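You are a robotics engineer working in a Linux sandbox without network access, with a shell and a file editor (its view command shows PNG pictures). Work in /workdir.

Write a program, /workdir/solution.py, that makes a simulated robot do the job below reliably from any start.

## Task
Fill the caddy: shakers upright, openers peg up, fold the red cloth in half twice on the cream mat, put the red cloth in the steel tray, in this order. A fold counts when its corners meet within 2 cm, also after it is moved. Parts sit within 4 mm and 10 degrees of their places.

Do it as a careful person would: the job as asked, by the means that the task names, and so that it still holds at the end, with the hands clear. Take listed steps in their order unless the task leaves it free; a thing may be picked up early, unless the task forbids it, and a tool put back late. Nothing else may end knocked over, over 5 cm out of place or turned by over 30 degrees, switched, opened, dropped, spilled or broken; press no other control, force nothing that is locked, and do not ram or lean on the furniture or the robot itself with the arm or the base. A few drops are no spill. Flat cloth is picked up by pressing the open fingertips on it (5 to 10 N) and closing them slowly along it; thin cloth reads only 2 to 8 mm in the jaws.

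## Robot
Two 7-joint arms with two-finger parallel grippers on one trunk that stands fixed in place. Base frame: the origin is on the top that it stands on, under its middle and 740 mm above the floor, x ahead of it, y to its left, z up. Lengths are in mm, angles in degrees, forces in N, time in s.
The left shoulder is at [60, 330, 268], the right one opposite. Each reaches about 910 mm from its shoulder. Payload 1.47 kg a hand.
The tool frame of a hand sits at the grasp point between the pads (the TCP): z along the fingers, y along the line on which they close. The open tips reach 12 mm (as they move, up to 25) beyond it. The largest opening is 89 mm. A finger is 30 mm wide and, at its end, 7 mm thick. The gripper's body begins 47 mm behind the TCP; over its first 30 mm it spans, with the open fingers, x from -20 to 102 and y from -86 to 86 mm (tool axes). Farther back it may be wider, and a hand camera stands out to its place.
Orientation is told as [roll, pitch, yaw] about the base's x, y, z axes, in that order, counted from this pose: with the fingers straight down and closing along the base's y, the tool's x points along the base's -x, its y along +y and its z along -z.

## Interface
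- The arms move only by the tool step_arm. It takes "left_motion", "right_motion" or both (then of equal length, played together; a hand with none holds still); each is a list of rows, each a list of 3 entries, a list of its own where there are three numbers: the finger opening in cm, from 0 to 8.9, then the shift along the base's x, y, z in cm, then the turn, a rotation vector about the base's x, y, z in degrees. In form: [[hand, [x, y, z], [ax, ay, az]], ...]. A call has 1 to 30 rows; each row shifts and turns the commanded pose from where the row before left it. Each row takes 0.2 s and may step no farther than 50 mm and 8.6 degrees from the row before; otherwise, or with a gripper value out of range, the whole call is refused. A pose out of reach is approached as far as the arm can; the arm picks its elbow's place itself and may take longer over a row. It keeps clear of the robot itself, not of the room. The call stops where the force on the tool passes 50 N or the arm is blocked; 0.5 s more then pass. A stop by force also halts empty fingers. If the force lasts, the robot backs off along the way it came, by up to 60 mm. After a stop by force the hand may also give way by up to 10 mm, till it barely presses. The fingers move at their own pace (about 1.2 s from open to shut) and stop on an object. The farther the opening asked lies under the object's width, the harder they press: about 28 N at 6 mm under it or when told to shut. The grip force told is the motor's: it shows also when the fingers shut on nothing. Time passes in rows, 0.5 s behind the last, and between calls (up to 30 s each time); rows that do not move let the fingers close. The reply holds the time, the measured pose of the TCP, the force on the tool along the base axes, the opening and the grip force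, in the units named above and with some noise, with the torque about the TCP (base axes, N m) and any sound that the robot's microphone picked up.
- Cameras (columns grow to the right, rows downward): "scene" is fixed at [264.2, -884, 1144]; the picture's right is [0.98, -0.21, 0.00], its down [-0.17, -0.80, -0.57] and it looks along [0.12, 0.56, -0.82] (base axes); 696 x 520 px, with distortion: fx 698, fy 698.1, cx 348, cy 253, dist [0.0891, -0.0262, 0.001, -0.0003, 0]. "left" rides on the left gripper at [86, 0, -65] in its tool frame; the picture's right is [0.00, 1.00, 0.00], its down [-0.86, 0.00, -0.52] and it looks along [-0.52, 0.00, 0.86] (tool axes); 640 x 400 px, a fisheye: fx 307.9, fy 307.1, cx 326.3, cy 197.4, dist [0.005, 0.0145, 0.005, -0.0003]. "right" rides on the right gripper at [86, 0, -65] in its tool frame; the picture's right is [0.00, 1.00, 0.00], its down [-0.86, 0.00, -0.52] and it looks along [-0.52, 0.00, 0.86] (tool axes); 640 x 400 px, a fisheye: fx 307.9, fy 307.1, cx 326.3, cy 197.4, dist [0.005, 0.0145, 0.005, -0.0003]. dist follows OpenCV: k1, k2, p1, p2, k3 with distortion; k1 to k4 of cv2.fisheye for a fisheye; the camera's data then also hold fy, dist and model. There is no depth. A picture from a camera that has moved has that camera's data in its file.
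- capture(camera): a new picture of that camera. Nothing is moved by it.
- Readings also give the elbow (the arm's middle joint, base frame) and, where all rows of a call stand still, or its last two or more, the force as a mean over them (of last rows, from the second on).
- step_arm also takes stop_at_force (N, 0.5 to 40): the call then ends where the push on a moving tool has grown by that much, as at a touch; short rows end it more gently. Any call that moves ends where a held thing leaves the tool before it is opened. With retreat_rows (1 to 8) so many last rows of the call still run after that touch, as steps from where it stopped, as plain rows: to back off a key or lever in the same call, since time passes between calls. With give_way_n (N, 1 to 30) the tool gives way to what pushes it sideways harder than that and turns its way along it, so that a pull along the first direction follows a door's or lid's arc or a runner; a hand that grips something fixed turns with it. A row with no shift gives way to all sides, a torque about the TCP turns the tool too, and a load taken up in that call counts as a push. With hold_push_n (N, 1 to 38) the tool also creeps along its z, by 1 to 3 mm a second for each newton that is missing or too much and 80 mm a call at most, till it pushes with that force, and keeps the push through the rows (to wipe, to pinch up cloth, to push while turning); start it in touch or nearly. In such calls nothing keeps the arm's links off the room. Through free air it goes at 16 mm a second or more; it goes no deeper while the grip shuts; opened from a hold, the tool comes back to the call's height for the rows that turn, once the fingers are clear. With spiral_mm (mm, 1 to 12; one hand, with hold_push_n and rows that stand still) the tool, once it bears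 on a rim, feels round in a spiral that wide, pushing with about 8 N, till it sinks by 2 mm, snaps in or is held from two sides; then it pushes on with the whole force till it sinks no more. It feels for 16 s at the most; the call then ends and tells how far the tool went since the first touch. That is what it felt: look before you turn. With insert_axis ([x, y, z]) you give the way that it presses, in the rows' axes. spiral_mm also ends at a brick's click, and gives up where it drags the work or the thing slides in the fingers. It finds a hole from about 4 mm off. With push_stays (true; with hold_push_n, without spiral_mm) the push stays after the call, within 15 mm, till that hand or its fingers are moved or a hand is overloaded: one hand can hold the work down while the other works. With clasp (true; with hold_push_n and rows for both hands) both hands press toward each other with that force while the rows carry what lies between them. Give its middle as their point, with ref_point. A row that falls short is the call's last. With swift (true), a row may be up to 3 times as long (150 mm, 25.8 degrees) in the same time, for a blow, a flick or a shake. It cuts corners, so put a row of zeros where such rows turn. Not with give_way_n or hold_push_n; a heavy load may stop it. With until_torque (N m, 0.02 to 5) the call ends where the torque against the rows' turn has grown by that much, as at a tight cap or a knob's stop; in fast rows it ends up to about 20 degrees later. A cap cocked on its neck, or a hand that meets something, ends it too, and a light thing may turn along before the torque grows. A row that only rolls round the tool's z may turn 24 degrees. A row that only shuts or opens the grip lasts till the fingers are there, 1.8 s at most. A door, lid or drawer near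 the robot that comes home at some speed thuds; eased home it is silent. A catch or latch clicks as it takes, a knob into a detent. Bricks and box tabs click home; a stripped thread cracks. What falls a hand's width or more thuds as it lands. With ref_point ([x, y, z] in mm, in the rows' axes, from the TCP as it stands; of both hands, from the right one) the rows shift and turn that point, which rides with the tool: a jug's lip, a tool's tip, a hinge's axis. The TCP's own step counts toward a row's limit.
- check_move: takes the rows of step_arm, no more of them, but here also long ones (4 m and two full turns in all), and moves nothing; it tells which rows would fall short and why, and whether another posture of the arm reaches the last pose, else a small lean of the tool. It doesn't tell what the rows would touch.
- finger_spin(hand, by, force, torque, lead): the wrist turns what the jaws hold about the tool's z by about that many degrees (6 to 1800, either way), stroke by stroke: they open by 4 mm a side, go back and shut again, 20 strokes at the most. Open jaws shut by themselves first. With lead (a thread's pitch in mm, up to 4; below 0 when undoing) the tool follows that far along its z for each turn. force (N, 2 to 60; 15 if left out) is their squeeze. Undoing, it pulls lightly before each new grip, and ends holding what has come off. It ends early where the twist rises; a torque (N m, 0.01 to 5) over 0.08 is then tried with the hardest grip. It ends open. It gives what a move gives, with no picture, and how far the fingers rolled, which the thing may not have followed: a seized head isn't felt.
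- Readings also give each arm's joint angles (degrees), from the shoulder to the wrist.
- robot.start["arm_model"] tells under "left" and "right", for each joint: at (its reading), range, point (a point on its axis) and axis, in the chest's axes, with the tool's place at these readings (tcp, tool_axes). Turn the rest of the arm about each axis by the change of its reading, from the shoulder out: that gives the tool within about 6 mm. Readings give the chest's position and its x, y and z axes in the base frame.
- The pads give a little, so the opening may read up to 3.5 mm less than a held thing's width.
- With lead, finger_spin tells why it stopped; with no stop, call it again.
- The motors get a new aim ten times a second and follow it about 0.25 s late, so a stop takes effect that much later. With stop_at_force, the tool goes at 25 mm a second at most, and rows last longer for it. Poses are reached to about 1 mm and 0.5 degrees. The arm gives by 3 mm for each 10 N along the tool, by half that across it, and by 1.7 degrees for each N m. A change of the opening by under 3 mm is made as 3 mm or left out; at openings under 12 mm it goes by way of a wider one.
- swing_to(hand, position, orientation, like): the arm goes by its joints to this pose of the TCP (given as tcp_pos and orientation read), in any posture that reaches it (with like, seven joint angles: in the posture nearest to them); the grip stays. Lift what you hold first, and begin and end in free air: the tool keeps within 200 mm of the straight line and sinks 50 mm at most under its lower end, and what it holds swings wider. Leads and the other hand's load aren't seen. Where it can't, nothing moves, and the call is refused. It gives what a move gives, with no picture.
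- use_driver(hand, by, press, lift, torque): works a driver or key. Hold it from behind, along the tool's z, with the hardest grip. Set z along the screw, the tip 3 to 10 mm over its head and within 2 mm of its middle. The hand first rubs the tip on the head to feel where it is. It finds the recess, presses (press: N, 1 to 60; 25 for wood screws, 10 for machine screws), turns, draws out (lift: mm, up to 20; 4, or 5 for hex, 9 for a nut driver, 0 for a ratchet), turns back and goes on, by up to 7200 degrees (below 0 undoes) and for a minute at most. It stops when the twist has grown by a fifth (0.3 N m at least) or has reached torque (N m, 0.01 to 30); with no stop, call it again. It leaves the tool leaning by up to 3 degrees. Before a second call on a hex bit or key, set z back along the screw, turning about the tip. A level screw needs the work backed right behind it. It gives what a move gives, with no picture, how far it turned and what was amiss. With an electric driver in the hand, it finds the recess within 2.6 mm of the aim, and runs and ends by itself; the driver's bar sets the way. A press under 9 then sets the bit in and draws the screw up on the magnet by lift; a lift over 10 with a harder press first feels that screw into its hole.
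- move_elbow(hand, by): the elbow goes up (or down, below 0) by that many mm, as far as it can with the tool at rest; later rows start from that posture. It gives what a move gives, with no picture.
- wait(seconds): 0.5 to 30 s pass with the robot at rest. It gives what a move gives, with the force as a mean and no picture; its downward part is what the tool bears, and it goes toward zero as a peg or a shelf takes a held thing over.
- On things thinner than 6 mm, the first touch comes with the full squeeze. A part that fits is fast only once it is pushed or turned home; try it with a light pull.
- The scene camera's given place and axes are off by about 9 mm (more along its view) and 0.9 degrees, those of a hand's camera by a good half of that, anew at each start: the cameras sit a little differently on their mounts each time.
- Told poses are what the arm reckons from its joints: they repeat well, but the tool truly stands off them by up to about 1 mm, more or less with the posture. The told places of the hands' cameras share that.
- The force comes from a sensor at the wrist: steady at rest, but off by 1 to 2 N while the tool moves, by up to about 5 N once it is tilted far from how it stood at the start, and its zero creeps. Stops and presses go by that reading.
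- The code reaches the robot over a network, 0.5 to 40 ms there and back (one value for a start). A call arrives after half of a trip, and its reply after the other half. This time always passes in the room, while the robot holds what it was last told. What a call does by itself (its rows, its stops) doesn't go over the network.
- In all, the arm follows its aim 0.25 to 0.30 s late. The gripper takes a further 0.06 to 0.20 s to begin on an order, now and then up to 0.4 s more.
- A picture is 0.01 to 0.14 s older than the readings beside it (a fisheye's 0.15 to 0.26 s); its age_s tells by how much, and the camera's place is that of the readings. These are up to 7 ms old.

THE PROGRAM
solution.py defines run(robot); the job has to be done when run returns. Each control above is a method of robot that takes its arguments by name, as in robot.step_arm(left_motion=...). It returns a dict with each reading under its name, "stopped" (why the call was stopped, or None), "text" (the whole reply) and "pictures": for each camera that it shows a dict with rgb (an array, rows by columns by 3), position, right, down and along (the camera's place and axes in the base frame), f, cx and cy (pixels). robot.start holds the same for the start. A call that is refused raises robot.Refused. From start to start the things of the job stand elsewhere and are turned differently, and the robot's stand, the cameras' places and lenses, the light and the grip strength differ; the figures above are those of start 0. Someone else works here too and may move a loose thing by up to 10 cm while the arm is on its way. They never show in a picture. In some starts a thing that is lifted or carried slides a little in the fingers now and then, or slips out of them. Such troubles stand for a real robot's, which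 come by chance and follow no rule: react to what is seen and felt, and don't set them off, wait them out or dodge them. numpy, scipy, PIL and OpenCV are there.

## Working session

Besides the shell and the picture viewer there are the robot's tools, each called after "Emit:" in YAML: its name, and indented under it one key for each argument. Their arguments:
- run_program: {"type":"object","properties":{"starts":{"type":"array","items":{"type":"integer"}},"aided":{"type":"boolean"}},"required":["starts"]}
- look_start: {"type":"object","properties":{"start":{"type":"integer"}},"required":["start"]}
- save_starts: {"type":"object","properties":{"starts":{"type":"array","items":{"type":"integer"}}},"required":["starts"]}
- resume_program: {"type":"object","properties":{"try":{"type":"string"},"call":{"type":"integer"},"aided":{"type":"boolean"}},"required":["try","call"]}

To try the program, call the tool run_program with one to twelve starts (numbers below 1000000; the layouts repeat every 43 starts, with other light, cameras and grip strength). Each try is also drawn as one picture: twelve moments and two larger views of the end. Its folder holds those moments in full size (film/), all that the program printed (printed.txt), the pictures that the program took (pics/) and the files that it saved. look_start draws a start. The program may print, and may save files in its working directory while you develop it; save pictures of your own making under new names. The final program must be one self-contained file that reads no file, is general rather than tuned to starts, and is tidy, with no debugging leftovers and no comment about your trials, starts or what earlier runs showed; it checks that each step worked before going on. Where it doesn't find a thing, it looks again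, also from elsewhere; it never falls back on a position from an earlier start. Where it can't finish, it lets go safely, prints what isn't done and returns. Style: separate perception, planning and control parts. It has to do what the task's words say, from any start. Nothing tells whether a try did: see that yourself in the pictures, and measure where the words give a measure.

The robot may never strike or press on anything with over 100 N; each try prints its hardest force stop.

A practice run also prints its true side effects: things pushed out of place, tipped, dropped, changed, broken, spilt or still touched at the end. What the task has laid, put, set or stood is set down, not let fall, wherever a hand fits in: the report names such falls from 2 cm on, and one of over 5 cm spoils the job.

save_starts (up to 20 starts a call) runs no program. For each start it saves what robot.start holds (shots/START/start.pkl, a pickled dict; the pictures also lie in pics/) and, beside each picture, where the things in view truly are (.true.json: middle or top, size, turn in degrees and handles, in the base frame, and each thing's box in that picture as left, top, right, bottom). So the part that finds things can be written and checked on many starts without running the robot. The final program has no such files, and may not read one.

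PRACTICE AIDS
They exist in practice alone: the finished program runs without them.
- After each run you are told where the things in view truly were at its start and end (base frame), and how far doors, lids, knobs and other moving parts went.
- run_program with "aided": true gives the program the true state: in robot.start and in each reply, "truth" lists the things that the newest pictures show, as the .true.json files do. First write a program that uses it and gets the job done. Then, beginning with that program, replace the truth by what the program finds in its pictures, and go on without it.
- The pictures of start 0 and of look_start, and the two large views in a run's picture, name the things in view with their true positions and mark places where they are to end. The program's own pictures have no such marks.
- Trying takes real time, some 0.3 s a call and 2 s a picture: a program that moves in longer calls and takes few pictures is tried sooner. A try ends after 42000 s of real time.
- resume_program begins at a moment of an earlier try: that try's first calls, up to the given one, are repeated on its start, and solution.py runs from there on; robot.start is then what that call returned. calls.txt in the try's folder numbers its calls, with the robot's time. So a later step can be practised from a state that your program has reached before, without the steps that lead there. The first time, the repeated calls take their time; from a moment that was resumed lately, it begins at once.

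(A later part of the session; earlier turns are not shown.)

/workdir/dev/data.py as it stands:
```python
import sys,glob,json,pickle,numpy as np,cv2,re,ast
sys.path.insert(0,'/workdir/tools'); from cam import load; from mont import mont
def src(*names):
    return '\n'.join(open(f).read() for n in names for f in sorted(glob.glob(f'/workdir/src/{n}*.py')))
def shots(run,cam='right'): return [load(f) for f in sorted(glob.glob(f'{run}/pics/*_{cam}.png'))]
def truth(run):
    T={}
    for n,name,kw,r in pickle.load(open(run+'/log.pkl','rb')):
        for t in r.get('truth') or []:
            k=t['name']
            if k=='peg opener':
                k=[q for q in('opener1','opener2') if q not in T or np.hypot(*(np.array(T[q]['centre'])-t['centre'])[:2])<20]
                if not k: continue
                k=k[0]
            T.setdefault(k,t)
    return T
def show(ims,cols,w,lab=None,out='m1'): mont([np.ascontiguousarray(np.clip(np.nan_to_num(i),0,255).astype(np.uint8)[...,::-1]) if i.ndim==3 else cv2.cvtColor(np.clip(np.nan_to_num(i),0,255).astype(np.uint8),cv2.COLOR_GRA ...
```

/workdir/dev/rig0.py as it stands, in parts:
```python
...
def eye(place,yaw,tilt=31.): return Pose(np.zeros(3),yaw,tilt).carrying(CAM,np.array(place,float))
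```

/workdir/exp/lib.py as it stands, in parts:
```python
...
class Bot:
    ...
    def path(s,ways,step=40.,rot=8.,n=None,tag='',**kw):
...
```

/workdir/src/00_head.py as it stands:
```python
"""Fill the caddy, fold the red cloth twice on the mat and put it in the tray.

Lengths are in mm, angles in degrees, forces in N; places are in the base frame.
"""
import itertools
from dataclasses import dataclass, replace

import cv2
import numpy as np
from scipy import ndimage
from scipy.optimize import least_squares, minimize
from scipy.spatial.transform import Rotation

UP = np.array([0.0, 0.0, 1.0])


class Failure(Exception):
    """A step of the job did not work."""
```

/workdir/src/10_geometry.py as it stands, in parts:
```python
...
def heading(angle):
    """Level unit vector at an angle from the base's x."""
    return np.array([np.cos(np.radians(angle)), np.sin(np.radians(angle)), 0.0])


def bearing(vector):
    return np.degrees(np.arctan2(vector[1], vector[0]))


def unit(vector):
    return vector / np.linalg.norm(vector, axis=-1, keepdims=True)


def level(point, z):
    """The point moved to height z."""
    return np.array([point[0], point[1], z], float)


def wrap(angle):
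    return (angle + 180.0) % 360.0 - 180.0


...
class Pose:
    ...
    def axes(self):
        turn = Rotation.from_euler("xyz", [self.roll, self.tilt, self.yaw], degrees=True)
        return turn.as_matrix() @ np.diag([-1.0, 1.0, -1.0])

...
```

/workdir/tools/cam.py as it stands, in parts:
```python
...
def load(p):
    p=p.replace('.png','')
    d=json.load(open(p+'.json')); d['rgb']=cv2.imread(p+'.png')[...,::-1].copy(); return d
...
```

View /workdir/view/m1.png

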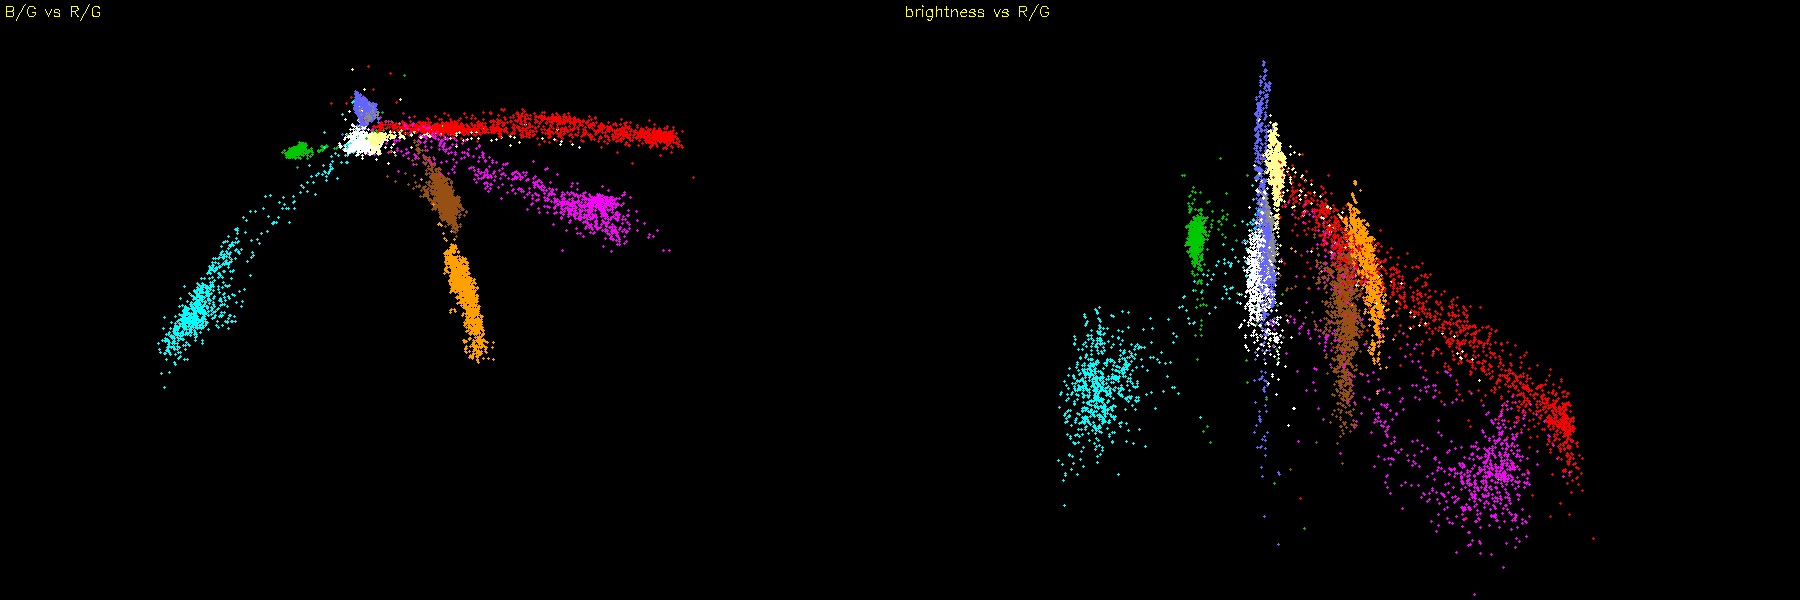

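```bash
cd /workdir; cat > src/05_things.py <<'E'


# ---------------------------------------------------------------- the things of the job

@dataclass(frozen=True)
class Kind:
    """A round part. Its axis runs from its foot to its head: a cap or a peg."""
    name: str
    colour: str
    radius: float
    length: float
    body: float              # length from the foot to the head
    head_radius: float
    head_colour: str


SALT = Kind("salt shaker", "cream", 18.0, 74.0, 62.0, 18.0, "steel")
MINT = Kind("mint shaker", "mint", 14.5, 74.0, 62.0, 14.5, "steel")
SPICE = Kind("spice shaker", "spice", 23.0, 74.0, 62.0, 23.0, "steel")
OPENER = Kind("opener", "orange", 10.0, 82.0, 55.0, 5.5, "orange")

CADDY_SIZE = (260.0, 66.0)
CADDY_TOP = 32.0
CADDY_FLOOR = 6.0
# Each hole of the caddy: its part, its place along the caddy and its radius.
HOLES = ((SALT, -100.5, 19.5), (OPENER, -50.3, 11.2), (MINT, -2.8, 16.1),
         (OPENER, 44.5, 11.2), (SPICE, 99.0, 24.5))
MAT_SIZE = (434.0, 320.0)
MAT_TOP = 4.0
TRAY_SIZE = (270.0, 210.0)
TRAY_RIM = 20.0
CLOTH_SIZE = (383.0, 283.0)
CLOTH_TOP = 5.5


@dataclass(frozen=True)
class Placed:
    """A level thing: its middle and the direction of its long side."""
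    middle: np.ndarray
    angle: float

    def at(self, along, across=0.0):
        along, across = np.asarray(along)[..., None], np.asarray(across)[..., None]
        return self.middle + along * heading(self.angle) + across * heading(self.angle + 90)

    def local(self, points):
        return (points - self.middle) @ np.array([heading(self.angle), heading(self.angle + 90)]).T


@dataclass(frozen=True)
class Part:
    kind: Kind
    foot: np.ndarray
    axis: np.ndarray

    @property
    def upright(self):
        return self.axis[2] > 0.7

    @property
    def middle(self):
        return self.foot + self.axis * self.kind.length / 2
E
mv src/10_geometry.py src/02_geometry.py
cat > src/20_camera.py <<'E'


# ---------------------------------------------------------------- perception: pictures

# log(R/G) and log(B/G) of each surface less those of the table, and how widely each varies.
COLOURS = {
    "table": ((0.00, 0.00), (0.05, 0.05)),
    "cream": ((0.24, 0.03), (0.05, 0.04)),
    "steel": ((0.22, 0.13), (0.05, 0.04)),
    "wood": ((0.47, -0.16), (0.06, 0.07)),
    "orange": ((0.55, -0.48), (0.08, 0.12)),
    "spice": ((0.92, -0.18), (0.16, 0.08)),
    "mint": ((-0.32, -0.50), (0.12, 0.16)),
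    "cloth": ((0.90, 0.06), (0.28, 0.05)),
}


def log_colours(rgb):
    """Per pixel: log(R/G), log(B/G) and log(G)."""
    red, green, blue = cv2.split(np.log(cv2.GaussianBlur(rgb.astype(np.float32), (0, 0), 0.9) + 6))
    return np.dstack([red - green, blue - green, green])


def table_colour(shots):
    """The table's colour in this light: the median of the greenish pixels."""
    pixels = np.concatenate([log_colours(shot["rgb"]).reshape(-1, 3) for shot in shots])
    greenish = (pixels[:, 0] < -0.1) & (pixels[:, 1] < 0.05) & (pixels[:, 2] > 3.5)
    if greenish.mean() < 0.02:
        raise Failure("the table is not in view")
    return np.median(pixels[greenish], axis=0)


class Picture:
    """A fisheye picture with its camera. `mount` corrects the told place of the camera:
    a shift in mm and a turn in degrees, both in the camera's axes."""

    def __init__(self, shot, mount, table):
        self.shot = shot
        self.table = table
        told = np.array([shot["right"], shot["down"], shot["along"]], float).T
        self.position = np.array(shot["position"], float) + told @ mount[:3]
        self.axes = told @ Rotation.from_rotvec(mount[3:], degrees=True).as_matrix()
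        self.focus = np.array([shot["f"], shot["fy"]])
        self.middle = np.array([shot["cx"], shot["cy"]])

    @cached_property
    def brightness(self):
        grey = self.shot["rgb"].astype(np.float32).mean(axis=2)
        return np.log(cv2.GaussianBlur(grey, (0, 0), 0.7) + 6)

    @cached_property
    def shares(self):
        """For each surface, how surely each pixel shows it; NaN on the black fingers."""
        seen = log_colours(self.shot["rgb"]) - self.table
        odds = {name: (1 + (((seen[..., :2] - mean) / spread) ** 2).sum(axis=2) / 4) ** -4
                for name, (mean, spread) in COLOURS.items()}
        total = sum(odds.values()) + 0.002
        black = (seen[..., 2] < -0.9) & (np.hypot(seen[..., 0] - 0.22, seen[..., 1] - 0.13) < 0.25)
        total[ndimage.binary_dilation(ndimage.binary_opening(black, iterations=4), iterations=3)] = np.nan
        return {name: value / total for name, value in odds.items()}

    def _distorted(self, angle):
        return angle * np.polyval([*self.shot["dist"][::-1], 1.0], angle ** 2)

    def project(self, points):
        seen = (points - self.position) @ self.axes
        aside = np.hypot(seen[..., 0], seen[..., 1]) + 1e-9
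        scale = self._distorted(np.minimum(np.arctan2(aside, seen[..., 2]), 1.6)) / aside
        return seen[..., :2] * scale[..., None] * self.focus + self.middle

    def on_plane(self, pixels, z):
        """Where the rays through the pixels meet the level plane at height z."""
        flat = (pixels - self.middle) / self.focus
        radius = np.linalg.norm(flat, axis=-1, keepdims=True) + 1e-9
        angles = np.linspace(0.0, 1.6, 800)
        angle = np.interp(radius, self._distorted(angles), angles)
        rays = np.concatenate([flat / radius * np.sin(angle), np.cos(angle)], -1) @ self.axes.T
        return self.position + rays * (z - self.position[2]) / np.minimum(rays[..., 2:], -1e-3)

    def sample(self, layer, points):
        """The values of a per-pixel layer where the points appear; NaN outside the picture."""
        pixels = self.project(points)
        return ndimage.map_coordinates(layer, [pixels[..., 1], pixels[..., 0]], order=1, cval=np.nan)

    def share(self, colours, points):
        return self.sample(sum(self.shares[colour] for colour in set(colours)), points)


def mean_share(pictures, colours, points):
    """How surely the points have one of the colours, over the pictures that show them."""
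    shares = np.array([picture.share(colours, points) for picture in pictures])
    return (np.nansum(shares, axis=0) / np.maximum(np.isfinite(shares).sum(axis=0), 1)).astype(np.float32)


class Grid:
    """A level raster of points round a middle; its columns run along `angle`."""

    def __init__(self, middle, size, pitch, angle=0.0):
        self.steps = np.array([heading(angle), heading(angle + 90)]) * pitch
        self.shape = np.round(np.array(size) / pitch).astype(int) | 1
        self.origin = middle - (self.shape - 1) / 2 @ self.steps
        self.pitch = pitch
        self.points = self.place(np.stack(np.meshgrid(*map(np.arange, self.shape)), -1))

    def place(self, cells):
        """The points at (column, row) cells."""
        return self.origin + np.asarray(cells) @ self.steps


def peak(scores):
    """The (column, row) of the highest score, to a fraction of a cell, and that score."""
    row, column = np.unravel_index(np.argmax(scores), scores.shape)
    cell = []
    for line, i in ((scores[row], column), (scores[:, column], row)):
        bend = line[i - 1] - 2 * line[i] + line[i + 1] if 0 < i < len(line) - 1 else 0.0
        cell.append(i + (line[i - 1] - line[i + 1]) / (2 * bend) if bend < 0 else i)
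    return np.array(cell, float), float(scores[row, column])


def correlate(view, kernel):
    return cv2.filter2D(view, -1, kernel.astype(np.float32), borderType=cv2.BORDER_CONSTANT)


def kernel_axes(reach, pitch, angle):
    """Coordinates along and across a direction for the cells of a square kernel."""
    steps = np.arange(-int(reach / pitch), int(reach / pitch) + 1) * pitch
    x, y = np.meshgrid(steps, steps)
    cos, sin, _ = heading(angle)
    return x * cos + y * sin, y * cos - x * sin


def contrast_kernel(inside, margin, pitch):
    """Weights for: the mean within a shape less the mean in a band round it."""
    band = ~inside & (ndimage.distance_transform_edt(~inside) * pitch <= margin)
    return inside / inside.sum() - band / band.sum()


def calibrate_mount(shots, table, cloth_middle):
    """The camera's mount error: the one that makes the cloth's checks agree in all pictures."""
    grid = Grid(level(cloth_middle, CLOTH_TOP), (500, 500), 1.0)
    mount, half = np.zeros(6), 20
    for reach in (18, 5):
        pictures = [Picture(shot, mount, table) for shot in shots]
        views = [np.nan_to_num(p.sample(p.brightness, grid.points)).astype(np.float32) for p in pictures]
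        clear = [ndimage.minimum_filter(cloth_mask([p], grid), 35) for p in pictures]
        best = int(np.argmax([mask.sum() for mask in clear]))
        far = half + reach
        inner = np.pad(clear[best][far + 1:-far - 1, far + 1:-far - 1], far + 1).astype(np.uint8)
        marks = cv2.goodFeaturesToTrack(cv2.GaussianBlur(views[best], (0, 0), 2), 80, 0.1, 30,
                                        mask=inner, blockSize=21)
        if marks is None or len(marks) < 15:
            raise Failure("too little of the cloth's pattern is in view")
        pixels = np.full((len(shots), len(marks), 2), np.nan)
        for j, (x, y) in enumerate(marks[:, 0].astype(int)):
            patch = views[best][y - half:y + half + 1, x - half:x + half + 1]
            for i, picture in enumerate(pictures):
                window = views[i][y - far:y + far + 1, x - far:x + far + 1]
                cell, score = peak(cv2.matchTemplate(window, patch, cv2.TM_CCOEFF_NORMED))
                if clear[i][y, x] and score > 0.8:
                    pixels[i, j] = picture.project(grid.place(cell - reach + (x, y)))

        def disagreement(trial):
            places = np.array([Picture(shot, trial, table).on_plane(seen, CLOTH_TOP)
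                               for shot, seen in zip(shots, pixels)])
            scatter = np.nan_to_num(places - np.nanmean(places, axis=0))
            return np.r_[scatter.ravel(), trial / [10, 10, 10, 1, 1, 1]]

        mount = least_squares(disagreement, mount, loss="soft_l1", f_scale=0.5).x
    return mount
E
sed -i 's/^from dataclasses import dataclass, replace/from dataclasses import dataclass, replace\nfrom functools import cached_property/' src/00_head.py
cat > src/25_find.py <<'E'


# ---------------------------------------------------------------- perception: things

WORK_MIDDLE = np.array([400.0, -150.0, 0.0])
WORK_SIZE = (1100.0, 1150.0)


def find_box(pictures, colours, size, z, margin):
    """The best place for a level rectangle of these colours, and how well it fits (up to 1)."""
    grid = Grid(level(WORK_MIDDLE, z), WORK_SIZE, min(size[1] / 22, 5.0))
    view = mean_share(pictures, colours, grid.points)
    found = []
    for angle in range(-90, 90, 3):
        along, across = kernel_axes(np.hypot(*size) / 2 + margin, grid.pitch, angle)
        inside = (abs(along) <= size[0] / 2) & (abs(across) <= size[1] / 2)
        cell, score = peak(correlate(view, contrast_kernel(inside, margin, grid.pitch)))
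        found.append((score, Placed(grid.place(cell), angle)))
    score, box = max(found, key=lambda item: item[0])
    return box, score


def box_outline(size, spacing=5.0):
    """Points round a rectangle and the outward normals there, in the rectangle's own axes."""
    points, normals = [], []
    for normal in np.array([[1, 0], [-1, 0], [0, 1], [0, -1]]):
        side = abs(normal[::-1]) @ size / 2 - 4
        for offset in np.linspace(-side, side, int(2 * side / spacing)):
            points.append(normal * size / 2 + offset * normal[::-1])
            normals.append(normal)
    return np.array(points), np.array(normals, float)


def fit_edges(pictures, guess, points, normals, step_across, reaches):
    """Lays a level outline on the edges in the pictures; also tells the share that fits.

    step_across(picture, profiles) gives a value along each outward profile; an edge is
    where that value falls most steeply.
    """
    thing = guess
    for reach in reaches:
        offsets = np.linspace(-reach - 1, reach + 1, int(8 * (reach + 1)) + 1)
        outward = Placed(np.zeros(3), thing.angle).at(*normals.T)
        profiles = thing.at(*points.T)[:, None] + offsets[:, None] * outward[:, None]
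        edges, index, shown = [], [], 0
        for picture in pictures:
            values = step_across(picture, profiles)
            falls = np.nan_to_num(values[:, :-8] - values[:, 8:])
            steepest = falls.argmax(axis=1)
            sure = (falls.max(axis=1) > 0.06) & (steepest > 0) & (steepest < falls.shape[1] - 1)
            edges.append(profiles[sure, steepest[sure] + 4])
            index.append(np.flatnonzero(sure))
            shown += len(points)
        edges, index = np.concatenate(edges), np.concatenate(index)
        if len(index) < 12:
            return guess, 0.0

        def placed(x):
            return Placed(level(x, guess.middle[2]), x[2])

        def misses(x):
            return ((placed(x).local(edges) - points[index]) * normals[index]).sum(axis=1)

        fit = least_squares(misses, [*thing.middle[:2], thing.angle], loss="cauchy", f_scale=reach / 5)
        thing = placed(fit.x)
    return thing, float((abs(fit.fun) < reaches[-1] / 2).sum() / shown)


def find_sheet(pictures, colours, size, z):
    """The mat or the tray, or None."""
    box, score = find_box(pictures, colours, size, z, 20.0)
    if score < 0.45:
        return None
    return fit_edges(pictures, box, *box_outline(np.array(size)),
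                     lambda picture, profiles: picture.share(colours, profiles), (10.0, 5.0))[0]


def fit_caddy(pictures, guess, filled=()):
    """The caddy, laid on the rims of its empty holes and on its outline, and the share that fits."""
    points, normals = [], []
    for hole, (_, along, radius) in enumerate(HOLES):
        if hole not in filled:
            round_about = np.array([heading(angle)[:2] for angle in np.arange(0, 360, 110 / radius)])
            points.append(round_about * radius + (along, 0))
            normals.append(-round_about)
    border, outward = box_outline(np.array(CADDY_SIZE), 4.0)
    rims = np.arange(sum(map(len, points)) + len(border)) < sum(map(len, points))

    def step_across(picture, profiles):
        bright = picture.sample(picture.brightness, profiles)
        side_seen = ((picture.position - profiles[:, 0]) * (profiles[:, -1] - profiles[:, 0])).sum(axis=1) > 0
        return np.where((rims | side_seen)[:, None], bright, picture.share(["wood"], profiles))

    return fit_edges(pictures, guess, np.concatenate([*points, border]), np.concatenate([*normals, outward]),
                     step_across, (6.0, 3.0, 1.5))


def find_caddy(pictures, filled=()):
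    """The caddy, or None. Its holes tell which way round it stands."""
    box, score = find_box(pictures, ["wood"], CADDY_SIZE, CADDY_TOP, 12.0)
    if score < 0.25:
        return None
    fits = [fit_caddy(pictures, replace(box, angle=box.angle + turn), filled) for turn in (0, 180)]
    return max(fits, key=lambda fit: fit[1])[0]


def shaker_scores(pictures, kind, grid):
    """How much each place of the grid looks like an upright shaker of this kind (up to 1)."""
    cap = grid.points + UP * kind.length
    along, across = kernel_axes(kind.radius + 12, grid.pitch, 0)
    kernel = contrast_kernel(np.hypot(along, across) <= kind.radius, 9.0, grid.pitch)
    scores = correlate(mean_share(pictures, ["steel"], cap), kernel)
    body, views = 0.0, 0.0
    for picture, z in itertools.product(pictures, (6.0, 16.0, 26.0)):
        points = grid.points + UP * z
        ray = picture.position - points
        past_cap = np.hypot(ray[..., 0], ray[..., 1]) * (kind.body - z) / ray[..., 2] > kind.radius
        share = np.where(past_cap, picture.share([kind.colour], points), np.nan)
        body, views = body + np.nan_to_num(share), views + np.isfinite(share)
    body = ndimage.uniform_filter((body + 0.3) / (views + 1.0), 3)
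    return np.sqrt(np.maximum(scores, 0) * body)


def lying_scores(pictures, kind, grid):
    """How much each place of the grid looks like a lying part (up to 1), and at which angle."""
    points = grid.points + UP * kind.radius
    whole = mean_share(pictures, [kind.colour, kind.head_colour], points)
    body, head = (mean_share(pictures, [colour], points) for colour in (kind.colour, kind.head_colour))
    angles = np.arange(0, 360, 10)
    scores = []
    for angle in angles:
        along, across = kernel_axes(kind.length / 2 + kind.radius + 10, grid.pitch, angle)
        along = along + kind.length / 2
        on_body = (along >= 0) & (along <= kind.body) & (abs(across) <= kind.radius)
        on_head = (along > kind.body) & (along <= kind.length) & (abs(across) <= kind.head_radius)
        colours = correlate(body, on_body / on_body.sum()) * correlate(head, on_head / on_head.sum())
        shape = correlate(whole, contrast_kernel(on_body | on_head, 9.0, grid.pitch))
        scores.append(np.sqrt(np.maximum(shape, 0) * np.sqrt(np.maximum(colours, 0))))
    return np.max(scores, axis=0), angles[np.argmax(scores, axis=0)]


def find_parts(pictures, kind, middle=WORK_MIDDLE, size=WORK_SIZE):
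    """Likely places of parts of this kind on the table, as (score, part), the best first."""
    grid = Grid(level(middle, 0), size, 2.5)
    lying, angles = lying_scores(pictures, kind, grid)
    standing = shaker_scores(pictures, kind, grid) if kind is not OPENER else np.zeros_like(lying)
    scores = np.maximum(lying * 0.8 if kind is not OPENER else lying, standing)
    found = []
    while len(found) < 4:
        cell, score = peak(scores)
        if score < 0.4:
            break
        column, row = np.round(cell).astype(int)
        place = grid.place(cell)
        if standing[row, column] >= scores[row, column]:
            found.append((score, Part(kind, place, UP)))
        else:
            axis = heading(angles[row, column])
            found.append((score, Part(kind, level(place, kind.radius) - axis * kind.length / 2, axis)))
        scores[np.linalg.norm(grid.points - place, axis=2) < 40] = 0
    return found


def fit_cap(picture, kind, top, reach=14.0):
    """The middle of a shaker's cap near `top`, from its nine holes, and how well they match."""
    spacing = 0.36 * kind.radius
    grid = Grid(top, (2 * reach + 4 * spacing,) * 2, 0.3)
    view = picture.sample(picture.brightness, grid.points)
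    if np.isnan(view).mean() > 0.3:
        return top, 0.0
    view = np.nan_to_num(view - np.nanmean(view)).astype(np.float32)
    view -= cv2.GaussianBlur(view, (0, 0), spacing * 0.6 / grid.pitch)
    near = np.linalg.norm(grid.points - top, axis=2) <= reach
    found = []
    for angle in range(0, 90, 5):
        along, across = kernel_axes(1.95 * spacing, grid.pitch, angle)
        disc = np.hypot(along, across) <= 1.95 * spacing
        holes = sum(np.exp(-((along - i * spacing) ** 2 + (across - j * spacing) ** 2) / 2.6)
                    for i, j in itertools.product((-1, 0, 1), repeat=2))
        kernel = disc * (holes[disc].mean() - holes)
        spread = correlate(view ** 2, disc) - correlate(view, disc) ** 2 / disc.sum()
        scores = correlate(view, kernel) / np.sqrt(np.maximum(spread, 1e-2) * (kernel ** 2).sum())
        found.append(peak(np.where(near, scores, -1.0)))
    cell, score = max(found, key=lambda item: item[1])
    return grid.place(cell), score


def fit_lying(picture, part):
    """A lying part measured from its silhouette, or None if that has not the part's size."""
    kind = part.kind
    grid = Grid(part.middle, (kind.length + 60, 2 * kind.radius + 50), 0.5, bearing(part.axis))
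    inside = mean_share([picture], [kind.colour, kind.head_colour], grid.points) > 0.45
    labels, count = ndimage.label(ndimage.binary_fill_holes(ndimage.binary_opening(inside, iterations=3)))
    if not count:
        return None
    near = np.linalg.norm(grid.points - part.middle, axis=2) < kind.radius + 12
    overlap = ndimage.sum(near, labels, range(1, count + 1))
    points = grid.points[labels == 1 + np.argmax(overlap)]
    middle = points.mean(axis=0)
    axis = np.linalg.svd(points - middle, full_matrices=False)[2][0]
    axis = axis * np.sign(axis @ part.axis)
    along, across = (points - middle) @ axis, (points - middle) @ np.cross(UP, axis)
    ends = np.percentile(along[abs(across) < 3], (0.5, 99.5))
    width = np.ptp(np.percentile(across, (1, 99)))
    if not (-6 < np.ptp(ends) - kind.length < 6 + kind.radius and 0.8 < width / (2 * kind.radius) < 1.45):
        return None
    return Part(kind, middle + axis * (ends.mean() - kind.length / 2), axis)


def cloth_mask(pictures, grid):
    """The cells of a grid that the cloth covers, its white stripes included."""
    red = (mean_share(pictures, ["cloth"], grid.points) > 0.5).astype(np.uint8)
    red = cv2.morphologyEx(red, cv2.MORPH_OPEN, np.ones((int(4 / grid.pitch) | 1,) * 2, np.uint8))
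    bridge = cv2.getStructuringElement(cv2.MORPH_ELLIPSE, (int(30 / grid.pitch) | 1,) * 2)
    labels, count = ndimage.label(cv2.morphologyEx(red, cv2.MORPH_CLOSE, bridge))
    if not count:
        return np.zeros_like(red, bool)
    return ndimage.binary_fill_holes(labels == 1 + np.argmax(np.bincount(labels.ravel())[1:]))
E
cat > /tmp/p1.py <<'E'
import sys,time; sys.path.insert(0,'/workdir/dev')
from data import *
exec(src('0','2'))
M={}
for run in sorted(glob.glob('/workdir/runs/010_*')):
    S=shots(run); T=truth(run); t0=time.time()
    tab=table_colour(S[1:3]); m=calibrate_mount(S[1:7],tab,T['red cloth']['centre']); M[run]=(m,tab)
    P=[Picture(s,m,tab) for s in S]; V=[P[1],P[2],P[6]]
    e=lambda b,t:(np.round((b.middle-t.get('centre',t.get('top')))[:2],1).tolist(),round(float(wrap(b.angle-t['yaw'])),1)) if b else None
    print(run[-2:],np.round(m,1),'mat',e(find_sheet(V,['cream','cloth'],MAT_SIZE,4),T['cream mat']),'tray',e(find_sheet(V,['steel'],TRAY_SIZE,18),T['steel tray']),end=' ')
    c=find_caddy(V); print('caddy',e(c,T['stall caddy']),[(e(f[0],T['stall caddy']),round(f[1],2)) for f in (fit_caddy([P[i]],c) for i in(7,8))])
    o='   '
    for k in(SALT,MINT,SPICE,OPENER):
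        ts=[T[k.name]] if k is not OPENER else [T['opener1'],T['opener2']]
        o+=k.name[:4]+':'+' '.join(f"{s:.2f}{'U' if p.upright else 'L'}({min(np.linalg.norm((p.middle-t['centre'])[:2]) for t in ts):.0f})" for s,p in find_parts(V,k))+'; '
    print(o,round(time.time()-t0))
pickle.dump(M,open('/tmp/mounts.pkl','wb'))
E
python3 /tmp/p1.py
```

```text
43 [ 0.1  5.   2.9  0.2  0.2 -0.1] mat ([-5.2, -3.5], 90.1) tray ([-0.5, 0.8], 0.0) caddy ([-0.4, 0.4], -0.3) [(([-0.3, 1.2], -0.1), 0.91), (([-1.2, 0.4], -0.4), 0.86)]
   salt:0.67U(2) 0.46U(258) 0.45U(314) 0.44U(335); mint:0.63U(2); spic:0.51U(1); open:0.84L(2) 0.78L(2);  21
47 [ 3.1  2.3 -1.   0.1  0.3  0.3] mat ([-0.5, -5.4], 90.0) tray ([-0.5, -0.6], 0.0) caddy ([-1.3, 1.7], -0.1) [(([-0.2, 1.1], 0.2), 0.7), (([-0.3, 0.4], 0.0), 0.71)]
   salt:0.81U(2) 0.43U(260) 0.43U(331) 0.43U(305); mint:0.78U(3); spic:0.79U(2); open:0.82L(1) 0.78L(2);  17
49 [-3.1 -0.4  3.1  0.   0.5 -0.3] mat ([-4.5, -2.7], 90.2) tray ([-1.5, 3.0], 0.4) caddy ([1.1, 1.4], 0.2) [(([0.8, 0.7], 0.3), 0.54), (([-1.8, 1.0], -0.2), 0.5)]
   salt:0.82U(3) 0.44U(445) 0.42U(328) 0.41U(242); mint:0.82U(3); spic:0.47U(13); open:0.86L(2) 0.77L(2);  13
57 [-0.   0.2  1.  -0.1 -0.3  0.1] mat ([-3.5, -3.6], 90.0) tray ([0.8, 0.5], -0.1) caddy ([0.7, 0.9], -0.2) [(([1.0, 0.9], -0.0), 0.91), (([0.5, 0.9], -0.2), 0.81)]
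   salt:0.85U(2) 0.55U(355) 0.45U(320) 0.42U(111); mint:0.86U(2) 0.43U(642); spic:0.51U(1); open:0.87L(1) 0.77L(2);  15
59 [-2.2  0.1 -5.7 -0.  -0.4 -0.2] mat ([2.5, -3.6], 90.1) tray ([-1.1, 0.2], 0.2) caddy ([-1.4, 0.6], -0.4) [(([-1.6, 1.0], -0.4), 0.92), (([-1.7, -0.6], -0.4), 0.87)]
   salt:0.64U(1) 0.50U(387) 0.48U(291) 0.45U(428); mint:0.88U(1); spic:0.50U(2) 0.42U(79); open:0.84L(4) 0.80L(2);  16
61 [-2.7 -2.3 -2.1  0.3 -0.5  0.2] mat ([-4.0, -2.7], 89.9) tray ([0.0, 1.5], 0.1) caddy ([-0.3, 2.5], 0.4) [(([0.2, 2.3], 0.5), 0.83), (([-0.9, 0.2], 0.3), 0.72)]
   salt:0.85U(1) 0.51U(428) 0.49U(424) 0.44L(282); mint:0.80U(3); spic:0.68U(5); open:0.84L(3) 0.79L(1);  15
62 [ 3.1  0.1  0.9  0.5 -0.2 -0.3] mat ([-0.4, -6.3], 90.1) tray ([0.1, 0.2], -0.1) caddy ([-1.3, 0.6], 0.1) [(([-0.9, -0.5], -0.0), 0.73), (([-0.6, -1.0], -0.1), 0.8)]
   salt:0.82U(2) 0.46U(574) 0.46U(554) 0.43U(211); mint:0.87U(1); spic:0.62U(4); open:0.87L(2) 0.87L(2);  14
64 [-0.9 -7.5  5.6 -0.4  0.6  0.3] mat ([5.6, -5.7], 90.0) tray ([2.1, -1.8], 0.3) caddy ([0.6, -1.4], 0.4) [(([1.0, -1.1], 0.4), 0.94), (([0.3, -1.8], 0.3), 0.82)]
   salt:0.84U(4) 0.47U(302) 0.46U(351) 0.44U(339); mint:0.84U(2); spic:0.50U(2); open:0.80L(2) 0.78L(2);  13
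65 [-0.9 -4.7 -4.9  0.1  0.3  0.5] mat ([-4.3, -2.8], 90.1) tray ([-0.3, 2.0], 0.4) caddy ([-0.1, 2.9], 0.5) [(([-0.6, 2.5], 0.7), 0.64), (([-1.1, 0.8], 0.3), 0.75)]
   salt:0.77U(4) 0.46L(818) 0.43L(511); mint:0.67U(5); spic:0.77U(4); open:0.80L(2) 0.78L(2);  13
66 [-1.2  0.8 -3.3 -0.4 -0.3  0. ] mat ([1.5, -3.6], 90.1) tray ([1.5, 1.9], -0.2) caddy ([0.8, 2.8], 0.1) [(([0.4, 3.4], -0.0), 0.55), (([0.6, 2.5], -0.2), 0.59)]
   salt:0.57U(375) 0.53U(344) 0.48U(2) 0.42L(474); mint:0.77U(2); spic:0.49U(2) 0.41U(70); open:0.87L(2) 0.78L(1);  14
75 [ 0.2  1.8  1.5 -0.1  0.3 -0.3] mat ([-3.3, -4.0], 90.0) tray ([0.3, 0.1], 0.7) caddy ([1.0, 0.4], -0.2) [(([0.6, 0.6], -0.2), 0.91), (([0.4, -0.5], -0.4), 0.88)]
   salt:0.84U(2) 0.51U(283) 0.50U(344) 0.46U(347); mint:0.49U(1); spic:0.49U(0); open:0.86L(1) 0.85L(1);  13
79 [-1.2  1.5  3.4 -0.2 -0.2  0.2] mat ([-1.6, -5.5], 90.1) tray ([-0.3, 0.2], 0.2) caddy ([-21.2, 21.6], -0.5) [(([-20.2, 20.9], -0.8), 0.08), (([-19.5, 20.0], -0.8), 0.1)]
   salt:0.76U(2) 0.55U(346) 0.51U(420) 0.45U(203); mint:0.84U(3); spic:0.49U(4); open:0.87L(2) 0.84L(2) 0.43L(126) 0.40L(139);  15
```

```bash
cd /workdir; cat > /tmp/p2.py <<'E'
import sys,time; sys.path.insert(0,'/workdir/dev')
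from data import *
exec(src('0','2'))
M=pickle.load(open('/tmp/mounts.pkl','rb'))
def holes(p,c):
    out=[]
    for kind,al,r in HOLES:
        a=np.radians(np.arange(0,360,6)); n=np.c_[np.cos(a),np.sin(a)]; off=np.linspace(-4,4,65)
        pr=c.at(al+(r+off[None])*n[:,:1],(r+off[None])*n[:,1:]); v=p.sample(p.brightness,pr); d=np.nan_to_num(v[:,10:]-v[:,:-10]); rr=r+off[d.argmax(1)+5]
        P=np.c_[al+rr*n[:,0],rr*n[:,1]]
        out.append(least_squares(lambda x:np.hypot(*(P-x[:2]).T)-x[2],[al,0,r],loss='cauchy',f_scale=0.3).x)
    return np.array(out)
A=[]
for run in M:
    S=shots(run); T=truth(run); P=[Picture(s,*M[run]) for s in S]; t=T['stall caddy']; c=Placed(level(t['centre'],32),t['yaw'])
    o=run[-2:]
    for i in(2,7,8):
        f,_=fit_caddy([P[i]],c); H=holes(P[i],f); k=np.polyfit([h[1] for h in HOLES],H[:,0],1)[0]
        dz=(P[i].position[2]-32)*(1-1/k); o+=f' | scale {k:.4f} dz {dz:.1f} err {np.round((f.middle-c.middle)[:2],1)}'
        if i==7: A.append(H)
    print(o)
    o='     '
    for k in(SALT,MINT,SPICE):
        t=level(T[k.name]['centre'],75); R=[]
        for p in P[1:]:
            q,s=fit_cap(p,k,t,8)
            if s>0.6: R.append((p.position,q))
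        A_=sum(np.eye(3)-np.outer(unit(q-o_),unit(q-o_)) for o_,q in R); b=sum((np.eye(3)-np.outer(unit(q-o_),unit(q-o_)))@q for o_,q in R)
        o+=f"{k.name[:4]} n{len(R)} "+(str(np.round(np.linalg.solve(A_,b)-t,1))+f' sd{np.round(np.std([q for _,q in R],0)[:2],1)}; ' if len(R)>2 else '')
    print(o)
print(np.median(A,0).round(2))
E
python3 /tmp/p2.py
```

```text
43 | scale 0.9942 dz -2.1 err [-0.1  0.5] | scale 0.9978 dz -0.4 err [-0.3  1.2] | scale 1.0005 dz 0.1 err [-1.2  0.4]
     salt n3 [-0.9  0.4  0.1] sd[0.3 0.3]; mint n1 spic n10 [0.4 1.2 1. ] sd[2.6 0.6]; 
47 | scale 0.9897 dz -3.9 err [-1.4  1.8] | scale 0.9907 dz -1.8 err [-0.2  1.1] | scale 0.9923 dz -1.5 err [-0.3  0.4]
     salt n7 [-0.6  0.6 -0.3] sd[0.2 0.2]; mint n2 spic n6 [-0.3  0.6 -0.3] sd[0.3 0.2]; 
49 | scale 0.9872 dz -4.7 err [1.1 1.2] | scale 0.9839 dz -3.0 err [0.8 0.7] | scale 0.9847 dz -2.9 err [-1.8  1. ]
     salt n4 [0.6 1.9 0.9] sd[1.2 0.7]; mint n4 [-0.4  1.5 -0.3] sd[1.  0.6]; spic n8 [-0.5  1.7 -1.2] sd[1.9 1.1]; 
57 | scale 0.9941 dz -2.2 err [0.6 0.5] | scale 0.9962 dz -0.7 err [1.  0.9] | scale 0.9966 dz -0.6 err [0.5 0.9]
     salt n4 [1.1 0.5 0.2] sd[0.3 0.2]; mint n1 spic n6 [1.  0.7 0.5] sd[0.4 0.3]; 
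59 | scale 0.9926 dz -2.8 err [-1.3  0.8] | scale 0.9956 dz -0.9 err [-1.6  1. ] | scale 1.0014 dz 0.3 err [-1.7 -0.6]
     salt n5 [-1.4  0.3  1.2] sd[1.1 0.3]; mint n1 spic n6 [-1.4  0.4  1.3] sd[0.6 0.8]; 
61 | scale 0.9907 dz -3.5 err [0.  2.7] | scale 0.9915 dz -1.6 err [0.2 2.3] | scale 0.9913 dz -1.7 err [-0.9  0.2]
     salt n4 [-0.5  1.4 -0.2] sd[0.3 0.3]; mint n5 [ 0.5  1.3 -0.4] sd[0.4 0.2]; spic n7 [ 0.4  1.1 -1.3] sd[0.4 0.9]; 
62 | scale 0.9872 dz -4.8 err [-1.6  1. ] | scale 0.9893 dz -2.0 err [-0.9 -0.5] | scale 0.9922 dz -1.5 err [-0.6 -1. ]
     salt n3 [-0.3 -0.9 -0.3] sd[0.4 0.2]; mint n2 spic n7 [-0.6  0.1 -1.1] sd[0.4 0.9]; 
64 | scale 0.9943 dz -2.1 err [ 1.  -1.4] | scale 0.9953 dz -0.9 err [ 1.  -1.1] | scale 0.9962 dz -0.7 err [ 0.3 -1.8]
     salt n4 [ 2.2 -1.2  0.2] sd[0.5 0.4]; mint n5 [ 1.3 -1.1 -0.1] sd[0.2 0.3]; spic n7 [ 1.8 -1.5 -0.2] sd[0.2 0.2]; 
65 | scale 0.9879 dz -4.6 err [0.2 3.3] | scale 0.9891 dz -2.1 err [-0.6  2.5] | scale 0.9919 dz -1.6 err [-1.1  0.8]
     salt n9 [-0.2  1.7  0.1] sd[0.4 0.2]; mint n3 [1.4 1.3 0.8] sd[0.5 0.3]; spic n7 [-0.8  1.7 -0.7] sd[0.6 0.8]; 
66 | scale 0.9883 dz -4.4 err [0.9 2.6] | scale 0.9878 dz -2.8 err [0.4 3.4] | scale 0.9892 dz -2.5 err [0.6 2.5]
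     salt n10 [ 0.9  2.6 -0.8] sd[1.1 0.8]; mint n4 [ 1.4  2.5 -0.4] sd[0.4 0.4]; spic n9 [ 0.5  2.9 -0.6] sd[1.1 0.9]; 
75 | scale 0.9915 dz -3.1 err [1.1 0.5] | scale 0.9962 dz -0.7 err [0.6 0.6] | scale 0.9971 dz -0.5 err [ 0.4 -0.5]
     salt n4 [1.3 0.1 0.5] sd[0.6 0.2]; mint n6 [1.5 0.2 0.6] sd[0.3 0.4]; spic n7 [ 1.1 -0.6  0.2] sd[0.2 0.4]; 
79 | scale 0.9939 dz -2.2 err [-0.6  1.3] | scale 0.9967 dz -0.6 err [-1.2  1.1] | scale 0.9964 dz -0.7 err [-0.7  0.4]
     salt n7 [-0.9 -0.   0.5] sd[0.4 0.4]; mint n5 [-1.3  1.   0.8] sd[0.6 0.4]; spic n7 [-1.4  1.1  0.5] sd[0.4 0.4]; 
[[-1.0003e+02  3.0000e-02  1.9230e+01]
 [-4.9950e+01 -0.0000e+00  1.0960e+01]
 [-2.8200e+00 -0.0000e+00  1.5840e+01]
 [ 4.4310e+01 -5.0000e-02  1.0960e+01]
 [ 9.8300e+01 -7.0000e-02  2.4180e+01]]
```

```bash
cd /workdir; python3 - <<'E'
import re
s=open('src/25_find.py').read()
s=s.replace('''    """The best place for a level rectangle of these colours, and how well it fits (up to 1)."""
    grid = Grid(level(WORK_MIDDLE, z), WORK_SIZE, min(size[1] / 22, 5.0))
    view = mean_share(pictures, colours, grid.points)
''','''    """The best place for a box of these colours and height z, and how well it fits (up to 1)."""
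    grid = Grid(level(WORK_MIDDLE, z), WORK_SIZE, min(size[1] / 22, 5.0))
    view = np.minimum(*(mean_share(pictures, colours, grid.points - UP * drop) for drop in (0, z)))
''')
s=s.replace('''lambda picture, profiles: picture.share(colours, profiles), (10.0, 5.0))[0]''','''lambda picture, profiles: -picture.share(["table"], profiles), (10.0, 5.0))[0]''')
s=s.replace("(body + 0.3) / (views + 1.0)","(body + 0.5) / (views + 1.0)")
open('src/25_find.py','w').write(s)
s=open('src/05_things.py').read()
s=s.replace('''((SALT, -100.5, 19.5), (OPENER, -50.3, 11.2), (MINT, -2.8, 16.1),
         (OPENER, 44.5, 11.2), (SPICE, 99.0, 24.5))''','''((SALT, -99.6, 19.2), (OPENER, -49.8, 10.9), (MINT, -2.8, 15.8),
         (OPENER, 44.1, 10.9), (SPICE, 98.0, 24.1))''')
open('src/05_things.py','w').write(s)
E
cat > /tmp/p3.py <<'E'
import sys,time; sys.path.insert(0,'/workdir/dev')
from data import *
exec(src('0','2'))
exec(open('/tmp/p2.py').read().split('A=[]')[0].split("M=pickle")[1].split('\n',1)[1])
M=pickle.load(open('/tmp/mounts.pkl','rb')); A=[]
for run in M:
    S=shots(run); T=truth(run); P=[Picture(s,*M[run]) for s in S]; V=[P[1],P[2],P[6]]
    e=lambda b,t:(np.round((b.middle-t.get('centre',t.get('top')))[:2],1).tolist(),round(float(wrap(b.angle-t['yaw'])),1)) if b else None
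    c=find_caddy(V); f,q=fit_caddy([P[7]],c); p=P[7]; H=holes(p,f); E=[]
    for sg in(-1,1):
        off=np.linspace(126,134,65); pr=f.at(sg*off[None]+0*np.arange(9)[:,None],np.linspace(-24,24,9)[:,None]+0*off); v=p.share(['wood'],pr).mean(0); E.append(sg*np.interp(-(v[0]+v[-1])/2,-v,off))
    k=260/(E[1]-E[0]); A.append(np.c_[(H[:,0]-np.mean(E))*k,H[:,2]*k])
    print(run[-2:],'mat',e(find_sheet(V,['cream','cloth'],MAT_SIZE,4),T['cream mat']),'tray',e(find_sheet(V,['steel'],TRAY_SIZE,18),T['steel tray']),'caddy',e(c,T['stall caddy']),round(q,2),np.round(E,1))
print(np.nanmedian(A,0).round(2).tolist())
E
python3 /tmp/p3.py
```

```text
43 mat ([-5.3, -3.5], 90.1) tray ([-1.1, 1.2], -0.0) caddy ([-0.2, 0.3], -0.2) 0.81 [-130.2  131.2]
47 mat ([-0.5, -5.5], 90.0) tray ([-0.7, -1.5], -0.2) caddy ([-1.6, 1.4], -0.1) 0.87 [-128.5  129.9]
49 mat ([-4.7, -2.8], 90.2) tray ([-2.3, 2.8], 0.3) caddy ([1.9, 1.3], 0.2) 0.75 [-127.9  128.7]
57 mat ([-3.5, -3.7], 90.0) tray ([0.2, 0.9], 0.0) caddy ([1.0, 0.6], -0.1) 0.87 [-130.9  130.3]
59 mat ([2.7, -3.7], 90.1) tray ([-2.2, 0.4], 0.2) caddy ([-1.1, 0.6], -0.4) 0.9 [-130.3  130.5]
61 mat ([-4.1, -2.8], 89.9) tray ([-0.8, 1.7], 0.1) caddy ([0.2, 2.4], 0.4) 0.94 [-129.6  130.2]
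62 mat ([-0.4, -6.4], 90.1) tray ([-2.0, -1.3], 0.0) caddy ([-1.3, 0.5], 0.1) 0.89 [-128.2  130.1]
64 mat ([5.7, -5.8], 90.0) tray ([1.3, -1.4], 0.2) caddy ([1.6, -1.5], 0.4) 0.94 [-130.   130.3]
65 mat ([-4.3, -2.8], 90.1) tray ([-0.9, 2.3], 0.3) caddy ([0.1, 2.9], 0.5) 0.85 [-129.1  128.6]
66 mat ([1.5, -3.7], 90.1) tray ([0.9, 1.4], -0.6) caddy ([1.3, 3.2], -0.0) 0.78 [-128.6  129.2]
75 mat ([-3.4, -4.1], 90.0) tray ([-0.5, 0.2], 0.6) caddy ([1.2, 0.3], -0.2) 0.89 [-130.1  130.3]
79 mat ([-1.6, -5.6], 90.1) tray ([-1.2, -0.7], 0.0) caddy ([-0.4, 1.0], 0.3) 0.9 [-129.4  130.3]
[[-100.29, 19.22], [-50.26, 10.97], [-3.17, 15.84], [43.99, 10.96], [98.11, 24.21]]
```

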